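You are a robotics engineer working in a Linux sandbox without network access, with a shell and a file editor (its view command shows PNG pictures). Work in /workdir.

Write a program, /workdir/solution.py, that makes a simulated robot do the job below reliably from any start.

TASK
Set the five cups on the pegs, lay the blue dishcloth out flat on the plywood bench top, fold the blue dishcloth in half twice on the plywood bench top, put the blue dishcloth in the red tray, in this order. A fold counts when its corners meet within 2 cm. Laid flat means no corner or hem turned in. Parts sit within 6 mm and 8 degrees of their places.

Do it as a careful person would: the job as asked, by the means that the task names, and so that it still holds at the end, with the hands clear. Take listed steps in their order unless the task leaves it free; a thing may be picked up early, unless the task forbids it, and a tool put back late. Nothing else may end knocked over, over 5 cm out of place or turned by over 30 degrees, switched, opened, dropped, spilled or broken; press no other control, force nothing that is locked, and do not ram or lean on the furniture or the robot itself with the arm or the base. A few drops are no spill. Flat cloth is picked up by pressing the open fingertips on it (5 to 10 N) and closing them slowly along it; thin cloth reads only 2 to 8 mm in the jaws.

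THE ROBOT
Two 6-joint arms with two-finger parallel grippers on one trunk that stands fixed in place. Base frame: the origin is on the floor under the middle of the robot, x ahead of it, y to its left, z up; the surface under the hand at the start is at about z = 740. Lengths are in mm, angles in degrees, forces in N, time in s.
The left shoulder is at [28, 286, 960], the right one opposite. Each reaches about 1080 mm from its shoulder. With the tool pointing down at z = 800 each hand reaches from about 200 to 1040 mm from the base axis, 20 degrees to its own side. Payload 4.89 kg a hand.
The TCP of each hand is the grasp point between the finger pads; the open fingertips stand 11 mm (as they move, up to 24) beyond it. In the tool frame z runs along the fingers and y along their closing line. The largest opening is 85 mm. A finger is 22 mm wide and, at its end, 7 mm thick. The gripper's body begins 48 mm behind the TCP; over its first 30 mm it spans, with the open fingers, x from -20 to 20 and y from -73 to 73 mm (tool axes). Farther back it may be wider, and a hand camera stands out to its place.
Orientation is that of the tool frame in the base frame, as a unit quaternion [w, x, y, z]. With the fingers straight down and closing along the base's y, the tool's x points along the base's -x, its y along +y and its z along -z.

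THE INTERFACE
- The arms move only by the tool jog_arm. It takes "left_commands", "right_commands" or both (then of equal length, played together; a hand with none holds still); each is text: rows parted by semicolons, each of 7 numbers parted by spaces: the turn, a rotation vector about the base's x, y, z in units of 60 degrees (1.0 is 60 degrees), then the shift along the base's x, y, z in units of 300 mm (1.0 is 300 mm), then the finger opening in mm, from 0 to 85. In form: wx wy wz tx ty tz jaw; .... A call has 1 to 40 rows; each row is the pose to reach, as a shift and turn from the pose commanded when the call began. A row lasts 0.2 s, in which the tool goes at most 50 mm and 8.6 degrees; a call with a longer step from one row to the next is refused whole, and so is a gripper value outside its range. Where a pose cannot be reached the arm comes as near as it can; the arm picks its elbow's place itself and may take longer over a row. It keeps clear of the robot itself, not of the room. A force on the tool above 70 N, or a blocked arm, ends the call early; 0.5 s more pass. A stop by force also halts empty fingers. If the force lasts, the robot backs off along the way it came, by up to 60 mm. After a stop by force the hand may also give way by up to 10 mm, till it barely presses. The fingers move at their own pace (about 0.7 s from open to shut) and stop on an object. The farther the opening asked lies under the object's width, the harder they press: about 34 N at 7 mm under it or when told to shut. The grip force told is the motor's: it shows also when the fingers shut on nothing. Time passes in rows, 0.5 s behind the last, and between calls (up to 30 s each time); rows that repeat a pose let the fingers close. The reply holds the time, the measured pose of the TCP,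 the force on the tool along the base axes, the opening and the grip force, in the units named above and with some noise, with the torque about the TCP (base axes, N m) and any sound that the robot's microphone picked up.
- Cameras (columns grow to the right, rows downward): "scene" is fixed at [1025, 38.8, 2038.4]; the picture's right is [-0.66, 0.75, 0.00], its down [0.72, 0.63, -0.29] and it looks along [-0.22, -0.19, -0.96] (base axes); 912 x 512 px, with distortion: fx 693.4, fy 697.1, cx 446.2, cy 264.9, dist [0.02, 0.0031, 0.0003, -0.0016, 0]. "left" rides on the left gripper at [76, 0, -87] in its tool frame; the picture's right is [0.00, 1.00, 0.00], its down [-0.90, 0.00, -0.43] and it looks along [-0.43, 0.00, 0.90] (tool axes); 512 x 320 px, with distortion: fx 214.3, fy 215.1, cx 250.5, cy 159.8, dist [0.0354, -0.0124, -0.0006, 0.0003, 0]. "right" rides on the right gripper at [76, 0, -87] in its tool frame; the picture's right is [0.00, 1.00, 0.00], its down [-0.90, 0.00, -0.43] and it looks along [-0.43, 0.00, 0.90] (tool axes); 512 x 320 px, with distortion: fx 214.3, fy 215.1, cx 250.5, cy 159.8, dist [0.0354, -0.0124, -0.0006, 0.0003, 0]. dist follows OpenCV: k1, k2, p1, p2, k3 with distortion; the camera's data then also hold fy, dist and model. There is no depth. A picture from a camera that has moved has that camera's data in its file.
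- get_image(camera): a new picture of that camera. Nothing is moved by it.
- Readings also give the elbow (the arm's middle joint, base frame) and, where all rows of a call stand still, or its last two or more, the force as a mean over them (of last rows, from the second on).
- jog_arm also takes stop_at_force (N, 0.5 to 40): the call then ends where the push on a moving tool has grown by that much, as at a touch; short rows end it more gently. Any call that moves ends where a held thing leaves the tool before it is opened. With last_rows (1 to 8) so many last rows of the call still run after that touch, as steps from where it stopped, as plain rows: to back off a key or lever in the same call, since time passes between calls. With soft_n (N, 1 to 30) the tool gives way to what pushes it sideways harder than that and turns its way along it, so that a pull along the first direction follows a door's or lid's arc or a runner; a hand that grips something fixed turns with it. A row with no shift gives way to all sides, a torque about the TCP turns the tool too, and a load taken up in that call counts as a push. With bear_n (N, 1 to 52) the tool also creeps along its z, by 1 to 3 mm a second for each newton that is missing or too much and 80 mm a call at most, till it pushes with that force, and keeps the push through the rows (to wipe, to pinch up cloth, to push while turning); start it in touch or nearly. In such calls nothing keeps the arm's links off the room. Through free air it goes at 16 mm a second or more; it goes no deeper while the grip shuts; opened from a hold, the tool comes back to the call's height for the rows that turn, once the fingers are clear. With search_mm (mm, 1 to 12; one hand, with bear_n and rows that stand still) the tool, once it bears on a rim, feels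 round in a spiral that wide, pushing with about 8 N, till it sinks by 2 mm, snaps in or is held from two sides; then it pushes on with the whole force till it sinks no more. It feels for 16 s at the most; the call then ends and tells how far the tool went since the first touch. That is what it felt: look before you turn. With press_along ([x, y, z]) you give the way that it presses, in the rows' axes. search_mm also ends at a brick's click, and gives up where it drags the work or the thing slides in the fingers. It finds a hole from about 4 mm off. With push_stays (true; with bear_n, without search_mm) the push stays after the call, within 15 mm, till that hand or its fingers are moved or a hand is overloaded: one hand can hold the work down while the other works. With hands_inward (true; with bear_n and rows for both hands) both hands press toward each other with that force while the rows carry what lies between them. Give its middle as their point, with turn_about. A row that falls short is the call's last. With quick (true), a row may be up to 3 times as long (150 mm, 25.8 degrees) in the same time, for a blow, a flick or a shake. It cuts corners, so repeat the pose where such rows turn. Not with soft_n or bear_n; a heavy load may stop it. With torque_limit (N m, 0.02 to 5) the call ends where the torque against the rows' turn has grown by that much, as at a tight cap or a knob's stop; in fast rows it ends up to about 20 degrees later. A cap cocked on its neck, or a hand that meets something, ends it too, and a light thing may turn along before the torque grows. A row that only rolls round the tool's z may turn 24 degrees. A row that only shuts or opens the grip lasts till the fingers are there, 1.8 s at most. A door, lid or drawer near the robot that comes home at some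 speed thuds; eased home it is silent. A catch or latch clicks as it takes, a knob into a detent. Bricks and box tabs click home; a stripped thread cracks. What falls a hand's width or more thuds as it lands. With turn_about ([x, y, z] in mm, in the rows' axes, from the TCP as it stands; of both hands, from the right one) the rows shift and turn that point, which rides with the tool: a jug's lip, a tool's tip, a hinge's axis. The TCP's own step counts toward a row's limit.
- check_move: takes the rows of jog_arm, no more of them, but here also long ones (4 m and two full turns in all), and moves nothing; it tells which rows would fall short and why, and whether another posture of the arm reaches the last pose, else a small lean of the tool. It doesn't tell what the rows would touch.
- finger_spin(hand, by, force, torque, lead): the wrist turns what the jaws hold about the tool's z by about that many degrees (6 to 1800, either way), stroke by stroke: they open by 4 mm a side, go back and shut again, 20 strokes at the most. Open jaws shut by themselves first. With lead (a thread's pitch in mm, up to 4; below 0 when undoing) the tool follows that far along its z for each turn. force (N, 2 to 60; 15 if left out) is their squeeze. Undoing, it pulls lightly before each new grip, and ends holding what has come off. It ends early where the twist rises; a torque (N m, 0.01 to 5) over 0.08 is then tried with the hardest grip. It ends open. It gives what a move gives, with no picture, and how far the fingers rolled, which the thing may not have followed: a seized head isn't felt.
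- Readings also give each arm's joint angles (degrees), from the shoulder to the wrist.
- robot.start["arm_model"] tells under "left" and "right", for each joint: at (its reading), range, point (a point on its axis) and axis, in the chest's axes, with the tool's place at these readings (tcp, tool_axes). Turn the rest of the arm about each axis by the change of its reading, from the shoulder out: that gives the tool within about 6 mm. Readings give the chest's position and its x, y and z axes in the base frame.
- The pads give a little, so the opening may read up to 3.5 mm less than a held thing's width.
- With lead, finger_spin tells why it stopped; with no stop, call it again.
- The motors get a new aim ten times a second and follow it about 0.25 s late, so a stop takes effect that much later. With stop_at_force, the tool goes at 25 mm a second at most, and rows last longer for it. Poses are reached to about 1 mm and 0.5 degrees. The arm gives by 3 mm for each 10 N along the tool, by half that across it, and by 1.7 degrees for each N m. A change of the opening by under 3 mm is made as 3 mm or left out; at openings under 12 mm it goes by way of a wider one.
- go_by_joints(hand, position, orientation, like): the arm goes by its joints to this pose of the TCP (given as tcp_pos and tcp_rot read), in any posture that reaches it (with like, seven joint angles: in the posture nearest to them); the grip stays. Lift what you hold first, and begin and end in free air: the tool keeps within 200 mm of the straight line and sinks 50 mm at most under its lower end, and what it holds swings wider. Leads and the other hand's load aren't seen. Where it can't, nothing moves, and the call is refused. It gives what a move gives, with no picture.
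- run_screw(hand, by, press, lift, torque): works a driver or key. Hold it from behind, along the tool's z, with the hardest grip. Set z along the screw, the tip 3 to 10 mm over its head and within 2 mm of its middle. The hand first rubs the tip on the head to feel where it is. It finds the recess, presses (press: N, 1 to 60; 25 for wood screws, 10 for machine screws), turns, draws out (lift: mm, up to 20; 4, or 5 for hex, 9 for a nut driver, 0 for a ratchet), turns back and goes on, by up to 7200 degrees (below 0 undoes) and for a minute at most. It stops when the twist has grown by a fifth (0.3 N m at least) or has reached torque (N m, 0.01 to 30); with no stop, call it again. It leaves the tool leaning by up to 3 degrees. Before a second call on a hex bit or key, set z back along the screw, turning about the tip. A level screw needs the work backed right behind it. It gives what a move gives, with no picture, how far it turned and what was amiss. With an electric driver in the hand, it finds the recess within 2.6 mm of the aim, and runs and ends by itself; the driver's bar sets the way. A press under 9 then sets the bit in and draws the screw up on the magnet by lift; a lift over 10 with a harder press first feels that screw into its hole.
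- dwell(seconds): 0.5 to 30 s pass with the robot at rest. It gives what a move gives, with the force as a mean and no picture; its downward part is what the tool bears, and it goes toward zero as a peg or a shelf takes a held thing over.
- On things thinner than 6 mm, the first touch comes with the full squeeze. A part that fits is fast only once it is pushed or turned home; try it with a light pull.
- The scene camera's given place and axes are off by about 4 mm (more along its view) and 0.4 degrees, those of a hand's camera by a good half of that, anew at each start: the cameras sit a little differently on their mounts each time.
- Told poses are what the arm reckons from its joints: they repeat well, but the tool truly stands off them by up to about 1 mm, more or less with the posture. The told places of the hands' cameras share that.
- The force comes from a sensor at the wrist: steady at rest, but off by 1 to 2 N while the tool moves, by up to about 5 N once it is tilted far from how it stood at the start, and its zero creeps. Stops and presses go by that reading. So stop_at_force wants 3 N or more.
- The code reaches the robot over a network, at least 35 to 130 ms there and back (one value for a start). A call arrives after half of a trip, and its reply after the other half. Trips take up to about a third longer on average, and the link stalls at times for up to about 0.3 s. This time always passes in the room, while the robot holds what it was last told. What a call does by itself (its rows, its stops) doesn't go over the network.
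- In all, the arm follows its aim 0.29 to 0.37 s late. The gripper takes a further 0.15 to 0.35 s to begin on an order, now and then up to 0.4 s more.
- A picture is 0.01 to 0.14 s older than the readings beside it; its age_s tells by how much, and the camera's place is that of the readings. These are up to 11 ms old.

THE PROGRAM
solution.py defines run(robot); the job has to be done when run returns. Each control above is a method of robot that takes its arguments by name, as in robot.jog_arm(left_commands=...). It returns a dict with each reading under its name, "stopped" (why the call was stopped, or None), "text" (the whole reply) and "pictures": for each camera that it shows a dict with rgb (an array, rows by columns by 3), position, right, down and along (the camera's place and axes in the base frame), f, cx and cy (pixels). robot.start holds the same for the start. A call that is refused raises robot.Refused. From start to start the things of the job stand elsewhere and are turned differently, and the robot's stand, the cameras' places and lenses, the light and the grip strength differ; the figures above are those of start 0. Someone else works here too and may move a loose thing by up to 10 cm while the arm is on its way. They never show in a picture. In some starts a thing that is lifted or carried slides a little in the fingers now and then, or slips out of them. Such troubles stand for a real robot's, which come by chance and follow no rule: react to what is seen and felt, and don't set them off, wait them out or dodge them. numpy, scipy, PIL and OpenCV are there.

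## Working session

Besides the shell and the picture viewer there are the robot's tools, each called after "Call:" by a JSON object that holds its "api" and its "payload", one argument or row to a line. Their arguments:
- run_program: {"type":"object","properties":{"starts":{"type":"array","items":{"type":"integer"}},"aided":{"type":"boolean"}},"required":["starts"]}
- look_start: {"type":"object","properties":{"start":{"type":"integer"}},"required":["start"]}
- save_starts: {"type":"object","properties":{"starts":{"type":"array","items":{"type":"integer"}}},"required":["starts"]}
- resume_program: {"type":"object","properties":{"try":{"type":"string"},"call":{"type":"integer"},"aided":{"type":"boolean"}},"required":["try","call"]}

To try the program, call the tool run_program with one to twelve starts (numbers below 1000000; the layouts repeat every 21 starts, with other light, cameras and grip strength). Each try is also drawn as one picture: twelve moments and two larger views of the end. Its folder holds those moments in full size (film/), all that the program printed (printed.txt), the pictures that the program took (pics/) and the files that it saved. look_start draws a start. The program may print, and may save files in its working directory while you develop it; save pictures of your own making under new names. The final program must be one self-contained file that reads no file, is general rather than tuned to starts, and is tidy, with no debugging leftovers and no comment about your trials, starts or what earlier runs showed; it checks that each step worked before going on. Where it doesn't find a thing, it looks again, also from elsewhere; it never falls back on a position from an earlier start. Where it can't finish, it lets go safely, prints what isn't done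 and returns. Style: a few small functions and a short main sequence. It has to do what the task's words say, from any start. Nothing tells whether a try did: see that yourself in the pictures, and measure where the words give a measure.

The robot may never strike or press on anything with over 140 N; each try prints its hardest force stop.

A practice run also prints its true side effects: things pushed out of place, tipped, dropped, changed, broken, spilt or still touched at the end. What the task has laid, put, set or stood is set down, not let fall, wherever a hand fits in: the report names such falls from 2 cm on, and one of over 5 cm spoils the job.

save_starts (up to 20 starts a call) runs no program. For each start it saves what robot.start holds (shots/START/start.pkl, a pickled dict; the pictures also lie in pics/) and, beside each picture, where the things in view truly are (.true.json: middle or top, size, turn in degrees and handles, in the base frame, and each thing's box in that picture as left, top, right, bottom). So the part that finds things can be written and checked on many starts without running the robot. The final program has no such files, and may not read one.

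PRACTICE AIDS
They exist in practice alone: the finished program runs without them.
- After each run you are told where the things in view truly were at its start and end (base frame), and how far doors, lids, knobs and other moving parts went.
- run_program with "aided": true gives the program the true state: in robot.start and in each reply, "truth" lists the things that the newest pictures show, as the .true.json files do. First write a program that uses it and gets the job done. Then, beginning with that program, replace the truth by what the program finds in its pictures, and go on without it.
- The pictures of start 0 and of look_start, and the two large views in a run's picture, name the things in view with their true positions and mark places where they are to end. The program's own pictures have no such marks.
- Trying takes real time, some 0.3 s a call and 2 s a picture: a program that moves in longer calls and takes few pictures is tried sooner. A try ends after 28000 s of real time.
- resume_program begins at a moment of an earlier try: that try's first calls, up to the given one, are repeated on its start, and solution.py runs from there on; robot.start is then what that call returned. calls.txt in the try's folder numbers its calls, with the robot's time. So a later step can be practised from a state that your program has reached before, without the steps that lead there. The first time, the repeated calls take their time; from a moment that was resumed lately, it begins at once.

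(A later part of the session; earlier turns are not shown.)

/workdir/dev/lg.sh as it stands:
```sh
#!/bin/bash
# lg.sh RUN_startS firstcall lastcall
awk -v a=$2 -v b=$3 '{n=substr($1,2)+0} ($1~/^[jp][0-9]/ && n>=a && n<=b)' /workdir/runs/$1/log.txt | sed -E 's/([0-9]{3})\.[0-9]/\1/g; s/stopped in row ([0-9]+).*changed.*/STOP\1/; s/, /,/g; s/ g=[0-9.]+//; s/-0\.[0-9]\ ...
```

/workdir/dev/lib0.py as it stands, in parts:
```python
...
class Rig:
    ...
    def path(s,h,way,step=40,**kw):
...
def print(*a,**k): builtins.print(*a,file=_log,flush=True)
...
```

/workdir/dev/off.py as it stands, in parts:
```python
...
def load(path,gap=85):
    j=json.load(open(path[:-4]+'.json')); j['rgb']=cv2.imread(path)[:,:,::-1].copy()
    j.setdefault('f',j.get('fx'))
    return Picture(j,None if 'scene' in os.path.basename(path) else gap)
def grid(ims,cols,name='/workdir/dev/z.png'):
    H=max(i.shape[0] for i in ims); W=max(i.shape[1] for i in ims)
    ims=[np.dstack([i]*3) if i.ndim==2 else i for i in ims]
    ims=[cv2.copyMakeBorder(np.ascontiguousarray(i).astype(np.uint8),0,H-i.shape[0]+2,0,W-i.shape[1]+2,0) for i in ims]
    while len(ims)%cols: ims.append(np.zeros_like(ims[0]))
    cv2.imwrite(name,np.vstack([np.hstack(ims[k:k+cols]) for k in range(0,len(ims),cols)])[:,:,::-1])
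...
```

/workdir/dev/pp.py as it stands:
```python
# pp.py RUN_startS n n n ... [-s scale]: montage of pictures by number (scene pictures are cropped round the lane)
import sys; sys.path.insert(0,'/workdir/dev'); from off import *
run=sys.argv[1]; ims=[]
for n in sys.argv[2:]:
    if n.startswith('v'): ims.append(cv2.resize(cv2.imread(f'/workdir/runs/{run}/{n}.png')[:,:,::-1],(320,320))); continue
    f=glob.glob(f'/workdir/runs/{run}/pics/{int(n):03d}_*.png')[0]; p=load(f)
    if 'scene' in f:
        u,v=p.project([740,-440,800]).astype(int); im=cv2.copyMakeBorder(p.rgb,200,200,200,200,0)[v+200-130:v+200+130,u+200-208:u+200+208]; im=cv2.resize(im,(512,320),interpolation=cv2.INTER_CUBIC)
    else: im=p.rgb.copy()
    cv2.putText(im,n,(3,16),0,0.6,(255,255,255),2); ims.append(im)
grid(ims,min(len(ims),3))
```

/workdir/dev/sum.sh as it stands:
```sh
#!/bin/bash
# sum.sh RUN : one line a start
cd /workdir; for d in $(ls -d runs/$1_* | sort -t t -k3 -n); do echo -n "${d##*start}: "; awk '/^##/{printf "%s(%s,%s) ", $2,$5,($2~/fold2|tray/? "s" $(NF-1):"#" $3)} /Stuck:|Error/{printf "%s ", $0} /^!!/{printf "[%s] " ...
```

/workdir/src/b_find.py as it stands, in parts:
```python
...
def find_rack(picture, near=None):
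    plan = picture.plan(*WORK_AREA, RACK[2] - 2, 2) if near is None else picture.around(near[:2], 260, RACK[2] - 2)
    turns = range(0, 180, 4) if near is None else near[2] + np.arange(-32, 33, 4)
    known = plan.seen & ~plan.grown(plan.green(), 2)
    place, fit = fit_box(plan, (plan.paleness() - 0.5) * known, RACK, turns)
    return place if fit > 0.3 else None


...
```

Call:
{"api": "run_program", "payload": {
  "starts": [4,6,8,9,10,11,12,13],
  "aided": true
}}

```text
start 4: the program ran to its end; ended at 1087 s after 458 calls; force stops 0; side effects: none; picture: runs/045_start4/film.png
truly, at the start (base frame, mm): cup drainer middle [718.0, -106.0, 761.0], turned -90.0 degrees; green dosing cup middle [689.0, 96.0, 760.0], turned 87.0 degrees; green dosing cup middle [638.0, -96.0, 760.0], turned -94.0 degrees; green dosing cup middle [619.0, -10.0, 760.0], turned 152.0 degrees; green dosing cup middle [650.0, -184.0, 760.0], turned -176.0 degrees; green dosing cup middle [648.0, -367.0, 760.0], turned 86.0 degrees; blue dishcloth middle [888.0, -305.0, 758.0], its own corners [[865.0, -251.0, 741.0], [816.0, -388.0, 742.0], [846.0, -371.0, 742.0], [993.0, -279.0, 741.0]], 29% lying open; plywood bench top top [888.0, -337.0, 740.0], turned -90.0 degrees; cloth tray top [896.0, -95.0, 744.0], turned -90.0 degrees; purple tip cap middle [663.0, 187.0, 748.0], turned 180.0 degrees; white squeeze bottle middle [748.0, 90.0, 778.0], turned -82.0 degrees; black tip cap middle [663.0, 242.0, 748.0], turned 180.0 degrees; pink nozzle middle [728.0, 177.0, 757.0], turned 180.0 degrees; white nozzle middle [728.0, 239.0, 757.0], turned 180.0 degrees; white tip cap middle [663.0, 297.0, 748.0], turned 180.0 degrees; purple squeeze bottle middle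 [838.0, 90.0, 778.0], turned -101.0 degrees
truly, at the end (base frame, mm): cup drainer middle [718.0, -106.0, 761.0], turned -90.0 degrees; green dosing cup middle [718.0, 3.0, 772.0], turned 177.0 degrees; green dosing cup middle [719.0, -106.0, 772.0], turned -4.0 degrees; green dosing cup middle [719.0, -52.0, 772.0], turned -118.0 degrees; green dosing cup middle [719.0, -162.0, 772.0], turned -85.0 degrees; green dosing cup middle [719.0, -217.0, 772.0], turned 176.0 degrees; blue dishcloth middle [860.0, -370.0, 752.0], its own corners [[717.0, -400.0, 741.0], [856.0, -453.0, 749.0], [810.0, -320.0, 753.0], [853.0, -348.0, 746.0]], 34% lying open; plywood bench top top [888.0, -337.0, 740.0], turned -90.0 degrees; cloth tray top [896.0, -95.0, 744.0], turned -90.0 degrees; black tip cap middle [663.0, 242.0, 748.0], turned 180.0 degrees; purple tip cap middle [663.0, 187.0, 748.0], turned 180.0 degrees; white tip cap middle [663.0, 297.0, 748.0], turned 180.0 degrees; red tray middle [896.0, -95.0, 752.0], turned -90.0 degrees; pink tip cap middle [663.0, 352.0, 748.0], turned 180.0 degrees; white nozzle middle [728.0, 239.0, 757.0], turned 180.0 degrees; pink nozzle middle [728.0, 177.0, 757.0], turned 180.0 degrees
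Traceback (most recent call last):
  File "solution.py", line 973, in run
    try: f(spy)
         ~^^^^^
  File "solution.py", line 998, in run
    cloth=spread(rig,lane,survey(rig)); S(rig,cloth,'flat')
  File "solution.py", line 845, in spread
    raise Stuck("the dishcloth would not lie flat")
<run_path>.Stuck: the dishcloth would not lie flat

start 6: the program ran to its end; ended at 1024 s after 453 calls; force stops 0; side effects: none; picture: runs/045_start6/film.png
truly, at the start (base frame, mm): cup drainer middle [730.0, -128.0, 761.0], turned -86.0 degrees; green dosing cup middle [645.0, 11.0, 760.0], turned 175.0 degrees; green dosing cup middle [619.0, -70.0, 760.0], turned 177.0 degrees; green dosing cup middle [611.0, -367.0, 760.0], turned -148.0 degrees; green dosing cup middle [614.0, -153.0, 760.0], turned 132.0 degrees; green dosing cup middle [643.0, -289.0, 760.0], turned -144.0 degrees; blue dishcloth middle [845.0, -321.0, 760.0], its own corners [[820.0, -253.0, 741.0], [790.0, -352.0, 750.0], [810.0, -328.0, 780.0], [963.0, -328.0, 741.0]], 26% lying open; plywood bench top top [888.0, -336.0, 740.0], turned -90.0 degrees; cloth tray top [896.0, -95.0, 744.0], turned -90.0 degrees; white squeeze bottle middle [748.0, 90.0, 778.0], turned -82.0 degrees; purple tip cap middle [663.0, 187.0, 748.0], turned -180.0 degrees; pink nozzle middle [728.0, 177.0, 757.0], turned -180.0 degrees; purple squeeze bottle middle [838.0, 90.0, 778.0], turned -101.0 degrees; black tip cap middle [663.0, 242.0, 748.0], turned -180.0 degrees; white nozzle middle [728.0, 239.0, 757.0], turned 180.0 degrees; white tip cap middle [663.0, 297.0, 748.0], turned -180.0 degrees
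truly, at the end (base frame, mm): cup drainer middle [729.0, -128.0, 761.0], turned -86.0 degrees; green dosing cup middle [720.0, -17.0, 772.0], turned -101.0 degrees; green dosing cup middle [723.0, -72.0, 772.0], turned -120.0 degrees; green dosing cup middle [734.0, -237.0, 772.0], turned -54.0 degrees; green dosing cup middle [727.0, -128.0, 772.0], turned -133.0 degrees; green dosing cup middle [730.0, -183.0, 772.0], turned -60.0 degrees; blue dishcloth middle [890.0, -95.0, 748.0], its own corners [[820.0, -167.0, 745.0], [814.0, -161.0, 747.0], [816.0, -162.0, 754.0], [822.0, -161.0, 759.0]], 26% lying open; plywood bench top top [888.0, -336.0, 740.0], turned -90.0 degrees; cloth tray top [896.0, -95.0, 744.0], turned -90.0 degrees; black tip cap middle [663.0, 242.0, 748.0], turned -180.0 degrees; purple tip cap middle [663.0, 187.0, 748.0], turned -180.0 degrees; white nozzle middle [728.0, 239.0, 757.0], turned 180.0 degrees; pink nozzle middle [728.0, 177.0, 757.0], turned -180.0 degrees; white squeeze bottle middle [748.0, 90.0, 778.0], turned -82.0 degrees; yellow t-shirt middle [744.0, -785.0, 764.0], its own corners (two of the hem, then the upper outer ends) [[737.0, -755.0, 741.0], [725.0, -777.0, 741.0], [768.0, -834.0, 741.0], [664.0, -768.0, 747.0]], the middle of its top edge [805.0, -784.0, 750.0], 23% lying open; purple squeeze bottle middle [838.0, 90.0, 778.0], turned -101.0 degrees

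start 8: the program ran to its end; ended at 456 s after 224 calls; force stops 0; side effects: none; picture: runs/045_start8/film.png
truly, at the start (base frame, mm): cup drainer middle [726.0, -123.0, 761.0], turned -92.0 degrees; green dosing cup middle [625.0, 111.0, 760.0], turned 136.0 degrees; green dosing cup middle [634.0, -73.0, 760.0], turned 176.0 degrees; green dosing cup middle [626.0, -328.0, 760.0], turned -110.0 degrees; green dosing cup middle [688.0, -403.0, 760.0], turned 103.0 degrees; green dosing cup middle [649.0, 14.0, 760.0], turned -111.0 degrees; blue dishcloth middle [841.0, -367.0, 761.0], its own corners [[804.0, -311.0, 741.0], [785.0, -432.0, 763.0], [799.0, -430.0, 777.0], [941.0, -324.0, 741.0]], 27% lying open; plywood bench top top [888.0, -336.0, 740.0], turned -90.0 degrees; cloth tray top [896.0, -95.0, 744.0], turned -90.0 degrees; purple tip cap middle [663.0, 187.0, 748.0], turned -180.0 degrees; white squeeze bottle middle [748.0, 90.0, 778.0], turned -82.0 degrees; black tip cap middle [663.0, 242.0, 748.0], turned -180.0 degrees; pink nozzle middle [728.0, 177.0, 757.0], turned -180.0 degrees; white nozzle middle [728.0, 239.0, 757.0], turned 180.0 degrees; white tip cap middle [663.0, 297.0, 748.0], turned -180.0 degrees; purple squeeze bottle middle [838.0, 90.0, 778.0], turned -101.0 degrees
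truly, at the end (base frame, mm): cup drainer middle [726.0, -123.0, 761.0], turned -92.0 degrees; green dosing cup middle [730.0, -14.0, 772.0], turned -137.0 degrees; green dosing cup middle [727.0, -125.0, 772.0], turned -97.0 degrees; green dosing cup middle [725.0, -178.0, 772.0], turned -21.0 degrees; green dosing cup middle [723.0, -234.0, 772.0], turned -167.0 degrees; green dosing cup middle [729.0, -70.0, 772.0], turned -21.0 degrees; blue dishcloth middle [746.0, -422.0, 742.0], its own corners [[602.0, -276.0, 741.0], [894.0, -276.0, 741.0], [895.0, -564.0, 746.0], [615.0, -562.0, 758.0]], 96% lying open; plywood bench top top [888.0, -336.0, 740.0], turned -90.0 degrees; cloth tray top [896.0, -95.0, 744.0], turned -90.0 degrees; black tip cap middle [663.0, 242.0, 748.0], turned -180.0 degrees; purple tip cap middle [663.0, 187.0, 748.0], turned -180.0 degrees; white tip cap middle [663.0, 297.0, 748.0], turned -180.0 degrees; pink tip cap middle [663.0, 352.0, 748.0], turned -180.0 degrees; white nozzle middle [728.0, 239.0, 757.0], turned 180.0 degrees; pink nozzle middle [728.0, 177.0, 757.0], turned -180.0 degrees; black nozzle middle [728.0, 301.0, 757.0], turned 180.0 degrees
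py", line 973, in run
    try: f(spy)
         ~^^^^^
  File "solution.py", line 999, in run
    strip=fold(rig,lane,cloth,19,2); S(rig,strip,'fold1')
  File "solution.py", line 855, in fold
    hem = Hem(rig, lane, cloth, bite)
  File "solution.py", line 736, in __init__
    raise Stuck("the dishcloth's corners could not be gripped")
<run_path>.Stuck: the dishcloth's corners could not be gripped

start 9: the program ran to its end; ended at 1119 s after 490 calls; force stops 0; side effects: none; picture: runs/045_start9/film.png
truly, at the start (base frame, mm): cup drainer middle [724.0, -110.0, 761.0], turned -84.0 degrees; green dosing cup middle [672.0, 99.0, 760.0], turned 24.0 degrees; green dosing cup middle [628.0, -147.0, 760.0], turned -166.0 degrees; green dosing cup middle [623.0, -215.0, 760.0], turned 166.0 degrees; green dosing cup middle [705.0, -452.0, 760.0], turned -85.0 degrees; green dosing cup middle [658.0, -326.0, 760.0], turned -159.0 degrees; blue dishcloth middle [904.0, -316.0, 759.0], its own corners [[858.0, -259.0, 741.0], [827.0, -387.0, 750.0], [909.0, -411.0, 741.0], [985.0, -247.0, 741.0]], 32% lying open; plywood bench top top [888.0, -336.0, 740.0], turned -90.0 degrees; cloth tray top [896.0, -95.0, 744.0], turned -90.0 degrees; purple tip cap middle [663.0, 187.0, 748.0], turned -180.0 degrees; white squeeze bottle middle [748.0, 90.0, 778.0], turned -82.0 degrees; pink nozzle middle [728.0, 177.0, 757.0], turned -180.0 degrees; black tip cap middle [663.0, 242.0, 748.0], turned -180.0 degrees; white nozzle middle [728.0, 239.0, 757.0], turned 180.0 degrees; white tip cap middle [663.0, 297.0, 748.0], turned -180.0 degrees; purple squeeze bottle middle [838.0, 90.0, 778.0], turned -101.0 degrees
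truly, at the end (base frame, mm): cup drainer middle [724.0, -110.0, 761.0], turned -84.0 degrees; green dosing cup middle [709.0, -1.0, 772.0], turned 120.0 degrees; green dosing cup middle [716.0, -55.0, 772.0], turned -120.0 degrees; green dosing cup middle [722.0, -110.0, 772.0], turned -98.0 degrees; green dosing cup middle [735.0, -219.0, 772.0], turned 13.0 degrees; green dosing cup middle [729.0, -164.0, 772.0], turned -64.0 degrees; blue dishcloth middle [764.0, -434.0, 742.0], its own corners [[864.0, -290.0, 764.0], [621.0, -284.0, 741.0], [618.0, -580.0, 741.0], [856.0, -580.0, 754.0]], 90% lying open; plywood bench top top [888.0, -336.0, 740.0], turned -90.0 degrees; cloth tray top [896.0, -95.0, 744.0], turned -90.0 degrees; black tip cap middle [663.0, 242.0, 748.0], turned -180.0 degrees; purple tip cap middle [663.0, 187.0, 748.0], turned -180.0 degrees; white tip cap middle [663.0, 297.0, 748.0], turned -180.0 degrees; red tray middle [896.0, -95.0, 752.0], turned -90.0 degrees; pink tip cap middle [663.0, 352.0, 748.0], turned -180.0 degrees; white nozzle middle [728.0, 239.0, 757.0], turned 180.0 degrees; pink nozzle middle [728.0, 177.0, 757.0], turned -180.0 degrees
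Traceback (most recent call last):
  File "solution.py", line 973, in run
    try: f(spy)
         ~^^^^^
  File "solution.py", line 998, in run
    cloth=spread(rig,lane,survey(rig)); S(rig,cloth,'flat')
  File "solution.py", line 845, in spread
    raise Stuck("the dishcloth would not lie flat")
<run_path>.Stuck: the dishcloth would not lie flat

start 10: the program ran to its end; ended at 165 s after 85 calls; force stops 0; side effects: wu cup2 is still touched; picture: runs/045_start10/film.png
truly, at the start (base frame, mm): cup drainer middle [729.0, -74.0, 761.0], turned -90.0 degrees; green dosing cup middle [650.0, 83.0, 760.0], turned -109.0 degrees; green dosing cup middle [644.0, -39.0, 760.0], turned 168.0 degrees; green dosing cup middle [626.0, -246.0, 760.0], turned 164.0 degrees; green dosing cup middle [633.0, -117.0, 760.0], turned -5.0 degrees; green dosing cup middle [763.0, -376.0, 760.0], turned 152.0 degrees; blue dishcloth middle [848.0, -311.0, 759.0], its own corners [[803.0, -262.0, 741.0], [789.0, -399.0, 747.0], [863.0, -383.0, 744.0], [925.0, -237.0, 741.0]], 30% lying open; plywood bench top top [888.0, -286.0, 740.0], turned -90.0 degrees; cloth tray top [896.0, -45.0, 744.0], turned -90.0 degrees; purple tip cap middle [663.0, 237.0, 748.0], turned -180.0 degrees; white squeeze bottle middle [748.0, 140.0, 778.0], turned -82.0 degrees; pink nozzle middle [728.0, 227.0, 757.0], turned -180.0 degrees; black tip cap middle [663.0, 292.0, 748.0], turned -180.0 degrees; white nozzle middle [728.0, 289.0, 757.0], turned 180.0 degrees; white tip cap middle [663.0, 347.0, 748.0], turned -180.0 degrees; purple squeeze bottle middle [838.0, 140.0, 778.0], turned -101.0 degrees
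truly, at the end (base frame, mm): cup drainer middle [729.0, -74.0, 761.0], turned -90.0 degrees; green dosing cup middle [730.0, 35.0, 772.0], turned -18.0 degrees; green dosing cup middle [730.0, -22.0, 772.0], turned -134.0 degrees; green dosing cup middle [729.0, -188.0, 818.0], turned 152.0 degrees; green dosing cup middle [730.0, -77.0, 772.0], turned 84.0 degrees; green dosing cup middle [731.0, -131.0, 772.0], turned -136.0 degrees; blue dishcloth middle [848.0, -311.0, 759.0], its own corners [[803.0, -262.0, 741.0], [789.0, -399.0, 747.0], [863.0, -383.0, 744.0], [925.0, -237.0, 741.0]], 30% lying open; plywood bench top top [888.0, -286.0, 740.0], turned -90.0 degrees; cloth tray top [896.0, -45.0, 744.0], turned -90.0 degrees; red tray middle [896.0, -45.0, 752.0], turned -90.0 degrees; purple tip cap middle [663.0, 237.0, 748.0], turned -180.0 degrees; black tip cap middle [663.0, 292.0, 748.0], turned -180.0 degrees; white tip cap middle [663.0, 347.0, 748.0], turned -180.0 degrees; pink nozzle middle [728.0, 227.0, 757.0], turned -180.0 degrees; white nozzle middle [728.0, 289.0, 757.0], turned 180.0 degrees; white squeeze bottle middle [748.0, 140.0, 778.0], turned -82.0 degrees
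on.py", line 996, in run
    rig=Rig(robot); rack=set_cups(rig); lane=Lane(rig,rack); rig.rest('right'); log('lane',lane.left,'n',robot.n)
                         ~~~~~~~~^^^^^
  File "solution.py", line 478, in set_cups
    rack = seat_cup(rig, hand, rack)
  File "solution.py", line 462, in seat_cup
    raise Stuck("a cup would not go on its peg")
<run_path>.Stuck: a cup would not go on its peg

start 11: the program ran to its end; ended at 1069 s after 462 calls; force stops 0; side effects: none; picture: runs/045_start11/film.png
truly, at the start (base frame, mm): cup drainer middle [723.0, -130.0, 761.0], turned -90.0 degrees; green dosing cup middle [637.0, -48.0, 760.0], turned 104.0 degrees; green dosing cup middle [650.0, -347.0, 760.0], turned 88.0 degrees; green dosing cup middle [669.0, 100.0, 760.0], turned -167.0 degrees; green dosing cup middle [646.0, -171.0, 760.0], turned 178.0 degrees; green dosing cup middle [731.0, -373.0, 760.0], turned 113.0 degrees; blue dishcloth middle [908.0, -380.0, 761.0], its own corners [[873.0, -304.0, 741.0], [842.0, -419.0, 761.0], [870.0, -431.0, 767.0], [1010.0, -368.0, 741.0]], 24% lying open; plywood bench top top [888.0, -336.0, 740.0], turned -90.0 degrees; cloth tray top [896.0, -95.0, 744.0], turned -90.0 degrees; white squeeze bottle middle [748.0, 90.0, 778.0], turned -82.0 degrees; purple tip cap middle [663.0, 187.0, 748.0], turned -180.0 degrees; pink nozzle middle [728.0, 177.0, 757.0], turned -180.0 degrees; purple squeeze bottle middle [838.0, 90.0, 778.0], turned -101.0 degrees; black tip cap middle [663.0, 242.0, 748.0], turned -180.0 degrees; white nozzle middle [728.0, 239.0, 757.0], turned 180.0 degrees; red tray middle [896.0, -95.0, 752.0], turned -90.0 degrees
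truly, at the end (base frame, mm): cup drainer middle [724.0, -130.0, 761.0], turned -90.0 degrees; green dosing cup middle [725.0, -77.0, 772.0], turned -165.0 degrees; green dosing cup middle [726.0, -187.0, 772.0], turned 179.0 degrees; green dosing cup middle [725.0, -21.0, 772.0], turned -73.0 degrees; green dosing cup middle [726.0, -132.0, 772.0], turned -94.0 degrees; green dosing cup middle [726.0, -242.0, 772.0], turned -158.0 degrees; blue dishcloth middle [650.0, -446.0, 727.0], its own corners [[782.0, -301.0, 751.0], [575.0, -300.0, 653.0], [575.0, -594.0, 652.0], [753.0, -565.0, 753.0]], 73% lying open; plywood bench top top [888.0, -336.0, 740.0], turned -90.0 degrees; cloth tray top [896.0, -95.0, 744.0], turned -90.0 degrees; black tip cap middle [663.0, 242.0, 748.0], turned -180.0 degrees; purple tip cap middle [663.0, 187.0, 748.0], turned -180.0 degrees; yellow t-shirt middle [744.0, -785.0, 764.0], its own corners (two of the hem, then the upper outer ends) [[737.0, -755.0, 741.0], [725.0, -777.0, 741.0], [768.0, -834.0, 741.0], [664.0, -768.0, 747.0]], the middle of its top edge [805.0, -784.0, 750.0], 23% lying open; white tip cap middle [663.0, 297.0, 748.0], turned -180.0 degrees; pink tip cap middle [663.0, 352.0, 748.0], turned -180.0 degrees; white nozzle middle [728.0, 239.0, 757.0], turned 180.0 degrees; pink nozzle middle [728.0, 177.0, 757.0], turned -180.0 degrees
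Traceback (most recent call last):
  File "solution.py", line 973, in run
    try: f(spy)
         ~^^^^^
  File "solution.py", line 998, in run
    cloth=spread(rig,lane,survey(rig)); S(rig,cloth,'flat')
  File "solution.py", line 845, in spread
    raise Stuck("the dishcloth would not lie flat")
<run_path>.Stuck: the dishcloth would not lie flat

start 12: the program ran to its end; ended at 977 s after 454 calls; force stops 0; side effects: none; picture: runs/045_start12/film.png
truly, at the start (base frame, mm): cup drainer middle [723.0, -137.0, 761.0], turned -89.0 degrees; green dosing cup middle [667.0, 76.0, 760.0], turned -103.0 degrees; green dosing cup middle [621.0, 1.0, 760.0], turned 129.0 degrees; green dosing cup middle [689.0, -393.0, 760.0], turned 114.0 degrees; green dosing cup middle [633.0, -91.0, 760.0], turned -34.0 degrees; green dosing cup middle [704.0, -317.0, 760.0], turned -105.0 degrees; blue dishcloth middle [870.0, -401.0, 757.0], its own corners [[861.0, -333.0, 745.0], [782.0, -450.0, 742.0], [828.0, -491.0, 741.0], [976.0, -373.0, 742.0]], 30% lying open; plywood bench top top [888.0, -336.0, 740.0], turned -90.0 degrees; cloth tray top [896.0, -95.0, 744.0], turned -90.0 degrees; white squeeze bottle middle [748.0, 90.0, 778.0], turned -82.0 degrees; purple tip cap middle [663.0, 187.0, 748.0], turned -180.0 degrees; pink nozzle middle [728.0, 177.0, 757.0], turned -180.0 degrees; black tip cap middle [663.0, 242.0, 748.0], turned -180.0 degrees; white nozzle middle [728.0, 239.0, 757.0], turned 180.0 degrees; purple squeeze bottle middle [838.0, 90.0, 778.0], turned -101.0 degrees; white tip cap middle [663.0, 297.0, 748.0], turned -180.0 degrees
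truly, at the end (base frame, mm): cup drainer middle [722.0, -132.0, 761.0], turned -89.0 degrees; green dosing cup middle [720.0, -19.0, 772.0], turned -14.0 degrees; green dosing cup middle [721.0, -74.0, 772.0], turned -137.0 degrees; green dosing cup middle [723.0, -239.0, 772.0], turned -157.0 degrees; green dosing cup middle [721.0, -129.0, 772.0], turned 56.0 degrees; green dosing cup middle [723.0, -186.0, 772.0], turned -68.0 degrees; blue dishcloth middle [890.0, -89.0, 749.0], its own corners [[811.0, -156.0, 750.0], [821.0, -161.0, 752.0], [826.0, -163.0, 754.0], [813.0, -150.0, 745.0]], 27% lying open; plywood bench top top [888.0, -336.0, 740.0], turned -90.0 degrees; cloth tray top [896.0, -95.0, 744.0], turned -90.0 degrees; black tip cap middle [663.0, 242.0, 748.0], turned -180.0 degrees; purple tip cap middle [663.0, 187.0, 748.0], turned -180.0 degrees; white tip cap middle [663.0, 297.0, 748.0], turned -180.0 degrees; pink tip cap middle [663.0, 352.0, 748.0], turned -180.0 degrees; white nozzle middle [728.0, 239.0, 757.0], turned 180.0 degrees; pink nozzle middle [728.0, 177.0, 757.0], turned -180.0 degrees; black nozzle middle [728.0, 301.0, 757.0], turned 180.0 degrees

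start 13: the program ran to its end; ended at 819 s after 366 calls; force stops 0; side effects: none; picture: runs/045_start13/film.png
truly, at the start (base frame, mm): cup drainer middle [725.0, -106.0, 761.0], turned -90.0 degrees; green dosing cup middle [656.0, -261.0, 760.0], turned 92.0 degrees; green dosing cup middle [631.0, -48.0, 760.0], turned -52.0 degrees; green dosing cup middle [658.0, 83.0, 760.0], turned -34.0 degrees; green dosing cup middle [650.0, -184.0, 760.0], turned -166.0 degrees; green dosing cup middle [688.0, -378.0, 760.0], turned -12.0 degrees; blue dishcloth middle [940.0, -366.0, 759.0], its own corners [[909.0, -300.0, 741.0], [890.0, -419.0, 751.0], [909.0, -433.0, 752.0], [1041.0, -338.0, 741.0]], 26% lying open; plywood bench top top [888.0, -336.0, 740.0], turned -90.0 degrees; cloth tray top [896.0, -95.0, 744.0], turned -90.0 degrees; white squeeze bottle middle [748.0, 90.0, 778.0], turned -82.0 degrees; purple tip cap middle [663.0, 187.0, 748.0], turned -180.0 degrees; pink nozzle middle [728.0, 177.0, 757.0], turned -180.0 degrees; black tip cap middle [663.0, 242.0, 748.0], turned -180.0 degrees; purple squeeze bottle middle [838.0, 90.0, 778.0], turned -101.0 degrees; white nozzle middle [728.0, 239.0, 757.0], turned 180.0 degrees; white tip cap middle [663.0, 297.0, 748.0], turned -180.0 degrees
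truly, at the end (base frame, mm): cup drainer middle [725.0, -106.0, 761.0], turned -90.0 degrees; green dosing cup middle [723.0, -159.0, 772.0], turned -179.0 degrees; green dosing cup middle [724.0, -52.0, 772.0], turned 38.0 degrees; green dosing cup middle [724.0, 5.0, 772.0], turned 55.0 degrees; green dosing cup middle [724.0, -107.0, 772.0], turned -45.0 degrees; green dosing cup middle [723.0, -216.0, 772.0], turned 77.0 degrees; blue dishcloth middle [888.0, -94.0, 748.0], its own corners [[813.0, -160.0, 746.0], [817.0, -164.0, 748.0], [818.0, -164.0, 753.0], [814.0, -160.0, 745.0]], 27% lying open; plywood bench top top [888.0, -336.0, 740.0], turned -90.0 degrees; cloth tray top [896.0, -95.0, 744.0], turned -90.0 degrees; black tip cap middle [663.0, 242.0, 748.0], turned -180.0 degrees; purple tip cap middle [663.0, 187.0, 748.0], turned -180.0 degrees; white nozzle middle [728.0, 239.0, 757.0], turned 180.0 degrees; pink nozzle middle [728.0, 177.0, 757.0], turned -180.0 degrees; black nozzle middle [728.0, 301.0, 757.0], turned 180.0 degrees; white squeeze bottle middle [748.0, 90.0, 778.0], turned -82.0 degrees; yellow t-shirt middle [744.0, -785.0, 764.0], its own corners (two of the hem, then the upper outer ends) [[737.0, -755.0, 741.0], [725.0, -777.0, 741.0], [768.0, -834.0, 741.0], [664.0, -768.0, 747.0]], the middle of its top edge [805.0, -784.0, 750.0], 23% lying open
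```

```bash
cd /workdir; dev/sum.sh 045
```

```text
4: near(0.3,#85) near(0.41,#130) left(0.6,#159) face0(0.76,#186) face0(0.9,#218) left(0.88,#250) face0(0.96,#269) left(0.9,#301) left(0.82,#320) left(0.88,#339) face0(0.94,#358) face0(0.86,#382) left(0.88,#414) near(0.34,#436) <run_path>.Stuck: the dishcloth would not lie flat t=1086
6: near(0.29,#113) near(0.62,#140) face0(0.85,#159) face0(0.9,#191) left(0.89,#215) left(0.83,#234) face0(0.92,#253) face0(0.86,#277) left(0.87,#309) left(0.84,#336) flat(0.97,#355) fold1(0.5,#382) swung(0.51,#394) fold2(0.27,s18) tray(0.26,s15) t=1024
8: near(0.28,#85) left(0.55,#112) left(0.64,#131) flat(0.97,#158) <run_path>.Stuck: the dishcloth's corners could not be gripped t=456
9: near(0.33,#91) near(0.4,#118) left(0.68,#145) left(0.86,#164) face0(0.98,#191) face0(0.86,#223) left(0.92,#255) left(0.9,#282) face0(0.95,#301) face0(0.85,#333) left(0.87,#365) left(0.5,#415) face0(0.9,#442) face0(0.9,#466) <run_path>.Stuck: the dishcloth would not lie flat t=1118
10: <run_path>.Stuck: a cup would not go on its peg t=164
11: near(0.27,#97) left(0.52,#132) left(0.73,#159) near(0.32,#183) left(0.57,#210) left(0.63,#231) left(0.82,#250) left(0.62,#267) left(0.95,#294) face1(0.92,#321) face1(0.97,#354) left(0.98,#387) face1(0.96,#406) face1(0.99,#439) <run_path>.Stuck: the dishcloth would not lie flat t=1069
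12: [moved cup drainer [723.0, -137.0, 761.0] [722.0, -132.0, 761.0] seen a] near(0.31,#85) near(0.34,#112) near(0.33,#134) left(0.48,#169) left(0.85,#210) face0(0.91,#245) face0(0.88,#269) left(0.92,#293) left(0.96,#320) flat(0.99,#350) fold1(0.52,#377) swung(0.52,#389) fold2(0.27,s16) tray(0.27,s20) t=977
13: near(0.28,#83) near(0.33,#110) near(0.31,#148) near(0.32,#175) left(0.62,#202) face1(0.75,#229) flat(0.99,#262) fold1(0.51,#289) swung(0.52,#301) fold2(0.26,s7) tray(0.27,s9) t=818
```

```bash
cd /workdir; grep -h "^## \(face\|flat\)" runs/045_start{9,11,13,8}/log.txt | cut -d' ' -f2,3,5- | sed 's/ span [0-9]*//' | cut -c1-140; grep -h "^corners" runs/045_start8/log.txt; python3 - <<'E'
import cv2,numpy as np,glob
def row(s,ks):
    fs=sorted(glob.glob(f'/workdir/runs/045_start{s}/v*.png')); return [cv2.imread(fs[k]) for k in ks]
a=row(11,[8,9,10,11,12,13])+row(8,[3]); b=row(9,[4,5,6,7,8,9,10])
cv2.imwrite('/workdir/dev/z.png',np.vstack([np.hstack(a),np.hstack(b)]))
E
```

```text
face0 191 0.98 top 21 sides [286 278 280 291] short [0 1 5 0] area 0.98 [[898,-285,11],[608,-275,8],[609,-571,1],[893,-561,21]]
face0 223 0.86 top 18 sides [288 253 290 249] short [1 3 2 1] area 0.87 [[603,-274,1],[814,-280,15],[821,-572,3],[601,-569,1]]
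face0 301 0.95 top 11 sides [290 288 271 285] short [3 1 1 2] area 0.96 [[619,-580,5],[909,-560,7],[895,-276,1],[608,-286,5]]
face0 333 0.85 top 21 sides [289 252 291 250] short [1 2 1 3] area 0.87 [[810,-573,9],[599,-571,1],[604,-276,7],[811,-284,17]]
face0 442 0.9 top 20 sides [289 292 281 248] short [1 4 4 3] area 0.91 [[841,-312,1],[624,-281,7],[611,-572,1],[900,-585,3]]
face0 466 0.9 top 28 sides [285 265 291 265] short [2 1 1 1] area 0.91 [[619,-284,1],[860,-296,28],[854,-582,5],[613,-576,6]]
face1 321 0.92 top 19 sides [286 279 274 287] short [ 1  3  1 19] area 0.92 [[607,-287,6],[603,-578,5],[884,-588,10],[872,-330,16]]
face1 354 0.97 top 18 sides [288 293 283 296] short [ 1  2  1 18] area 0.98 [[592,-288,4],[589,-580,4],[880,-588,10],[862,-323,17]]
face1 406 0.96 top 18 sides [285 279 278 292] short [ 0  2 12  3] area 0.96 [[890,-306,13],[600,-305,2],[605,-599,8],[864,-564,14]]
face1 439 0.99 top 19 sides [290 293 288 294] short [ 1  1 15  1] area 0.99 [[886,-300,10],[592,-303,4],[594,-595,5],[857,-566,13]]
face1 229 0.75 top 28 sides [300 270 273 204] short [ 2  1 24  2] area 0.77 [[835,-520,1],[725,-286,8],[605,-269,2],[610,-567,3]]
flat 262 0.99 top 6 sides [295 292 299 295] short [2 1 6 4] area 1.03 [[876,-566,2],[883,-273,4],[589,-265,2],[585,-558,4]]
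flat 158 0.97 top 17 sides [293 289 284 285] short [1 5 2 1] area 0.99 [[610,-274,1],[901,-278,1],[901,-564,6],[618,-564,17]]
corners [ 562.9 -277.2  575.1 -565.7] bite [8. 2.] [[562,-275,-7],[853,-277,1],[855,-560,6],[574,-564,17]]
corners [ 563.8 -274.2  572.2 -561.9] bite [7.6 3.4] [[563,-272,-6],[854,-277,1],[853,-561,6],[572,-560,17]]
corners [ 563.4 -275.5  571.6 -562.5] bite [7.8 3.7] [[563,-273,-6],[855,-279,1],[853,-562,6],[571,-561,17]]
```

View /workdir/dev/z.png

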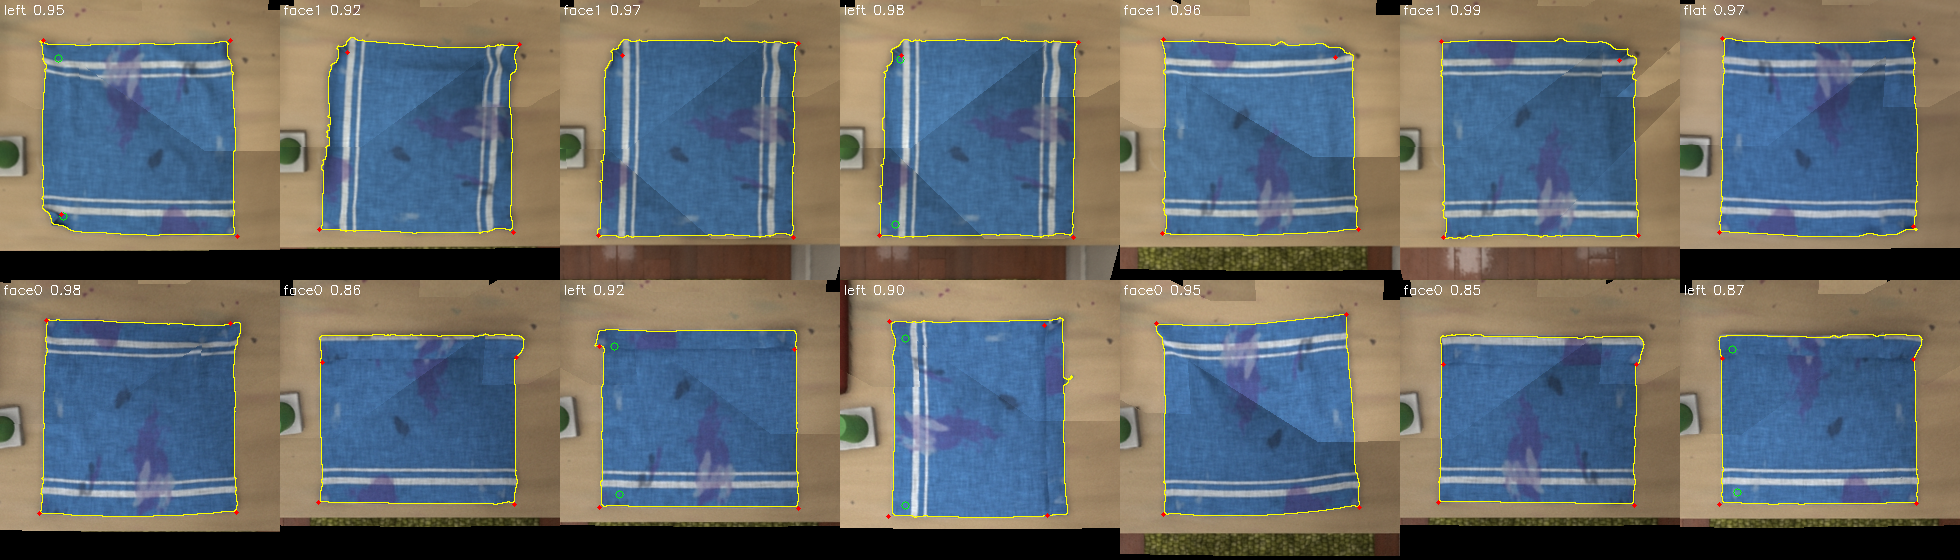

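```bash
cd /workdir; dev/lg.sh 045_start10 50 85 110 | grep -v "^[0-9]* right\|^[0-9]* scene" | tail -24; ls runs/045_start10/pics | grep png | tail -7 | tr '\n' ' '; cat > dev/z.py <<'E'
import sys; sys.path.insert(0,'/workdir/dev'); from off import *
ims=[]
for f in sorted(glob.glob('/workdir/runs/045_start10/pics/*_right.png'))[-7:]:
    p=load(f,35); r=find_rack(p,np.array([729,-74,90])); print(os.path.basename(f),p.eye,r)
    ims.append(p.rgb)
grid(ims[-3:],3)
E
python3 dev/z.py
```

```text
p62 right
j63 t=124 r [479,-560,984] gap=85.3 
p64 scene
j65 t=127 r [707,-183,839] gap=85.3 
p66 right
j67 t=129 r [652,-177,820] gap=58.5 
j68 t=131 r [652,-177,778] gap=58.5 
j69 t=134 r [652,-177,778] gap=35.7 
j70 t=135 r [652,-177,837] gap=35.7 
j71 t=137 r [784,-79.2,838] gap=35.7 
p72 right
j73 t=141 r [730,-186,838] gap=35.7 
j74 t=143 r [731,-186,820] gap=35.7 STOP7
j75 t=144 r [730,-185,838] gap=35.7 
j76 t=147 r [786,-75.6,838] gap=35.7 
p77 right
j78 t=151 r [731,-185,838] gap=35.7 
j79 t=153 r [731,-185,820] gap=35.7 F=[0,0,1.3] STOP7
j80 t=154 r [730,-184,837] gap=35.7 F=[0,0,-1.0] 
j81 t=158 r [786,-75.2,839] gap=35.7 
p82 right
j83 t=162 r [731,-185,837] gap=35.7 
j84 t=164 r [731,-185,820] gap=35.7 F=[0,0,1.2] STOP7
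j85 t=165 r [730,-185,838] gap=35.7 
072_right.png 080_right.png 083_scene.png 085_right.png 092_right.png 098_right.png 104_right.png 065_right.png [ 764.4 -382.9  940.2] None
072_right.png [731.5 -74.6 940.5] [730.5 -75.2  90.2]
080_right.png [730.9 -75.7 940.2] [730.5 -74.3  90. ]
085_right.png [ 651.2 -183.   940.1] [730.5 -80.9  90.1]
092_right.png [729.5 -80.  940.4] [730.5 -74.5  90.1]
098_right.png [730.7 -76.1 939.6] [730.5 -74.7  90.3]
104_right.png [730.4 -76.4 940.2] [730.5 -74.4  90. ]
```

View /workdir/dev/z.png

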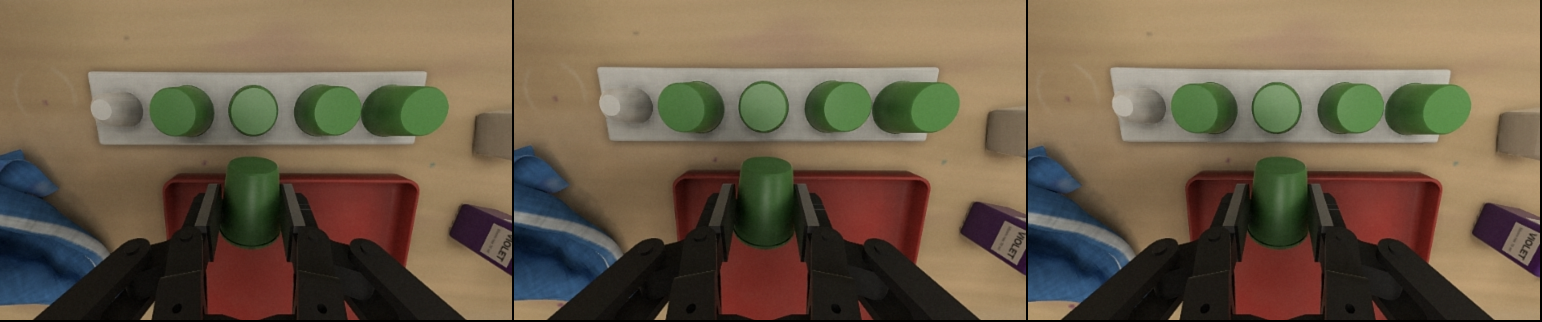

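```bash
cd /workdir; dev/lg.sh 045_start10 36 62 120; grep -l "left the tool" runs/*/log.txt | wc -l; for d in runs/0{2,3,4}*_start*; do [ -f $d/log.txt ] && awk -v d=$d '/left the tool/{match($0,/gap=[0-9.]+/); if(pg>30&&pg<41) print d,$1,$2,$4,$5,$6} /^  j/{match($0,/gap=[0-9.]+/); pg=substr($0,RSTART+4,RLENGTH-4)+0}' $d/log.txt; done; python3 dev/pp.py 045_start10 65 72 80 83 85
```

```text
p36 right
j37 t=71 r [729,-75.6,838] gap=34.3 
j38 t=74 r [729,-75.3,790] gap=37.1 STOP14
j39 t=76 r [729,-75.3,790] gap=50.0 
j40 t=77 r [729,-75.3,850] gap=50.0 
j41 t=81 r [681,-252,839] gap=85.3 
p42 right
j43 t=82 r [627,-247,820] gap=58.1 
j44 t=85 r [627,-247,777] gap=58.1 
j45 t=87 r [627,-247,777] gap=33.7 
j46 t=89 r [627,-246,838] gap=34.0 
j47 t=91 r [760,-103,838] gap=27.9 stopped in row 6 (right hand): the held thing left the tool; the comma
p48 right
j49 t=94 r [820,-382,838] gap=84.7 
p50 right
j51 t=96 r [764,-375,820] gap=58.1 
j52 t=99 r [764,-376,777] gap=58.1 
j53 t=101 r [764,-376,777] gap=33.7 
j54 t=103 r [764,-376,837] gap=33.7 
j55 t=105 r [787,-74.2,839] gap=33.7 
p56 right
j57 t=109 r [730,-130,838] gap=33.7 
j58 t=113 r [730,-130,789] gap=36.7 F=[0,0,1.1] STOP14
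j59 t=114 r [730,-130,789] gap=50.3 
j60 t=115 r [730,-129,850] gap=50.3 
j61 t=119 r [786,-74.4,838] gap=85.3 
p62 right
13
runs/034_start1 j9 t=14 [636.6, 16.3, 863.8]
runs/044_start2 j11 t=17 [630.7, -17.1, 837.6]
runs/044_start2 j53 t=99 [702.7, -388.2, 837.9]
runs/045_start10 j47 t=91 [760.7, -103.3, 838.6]
```

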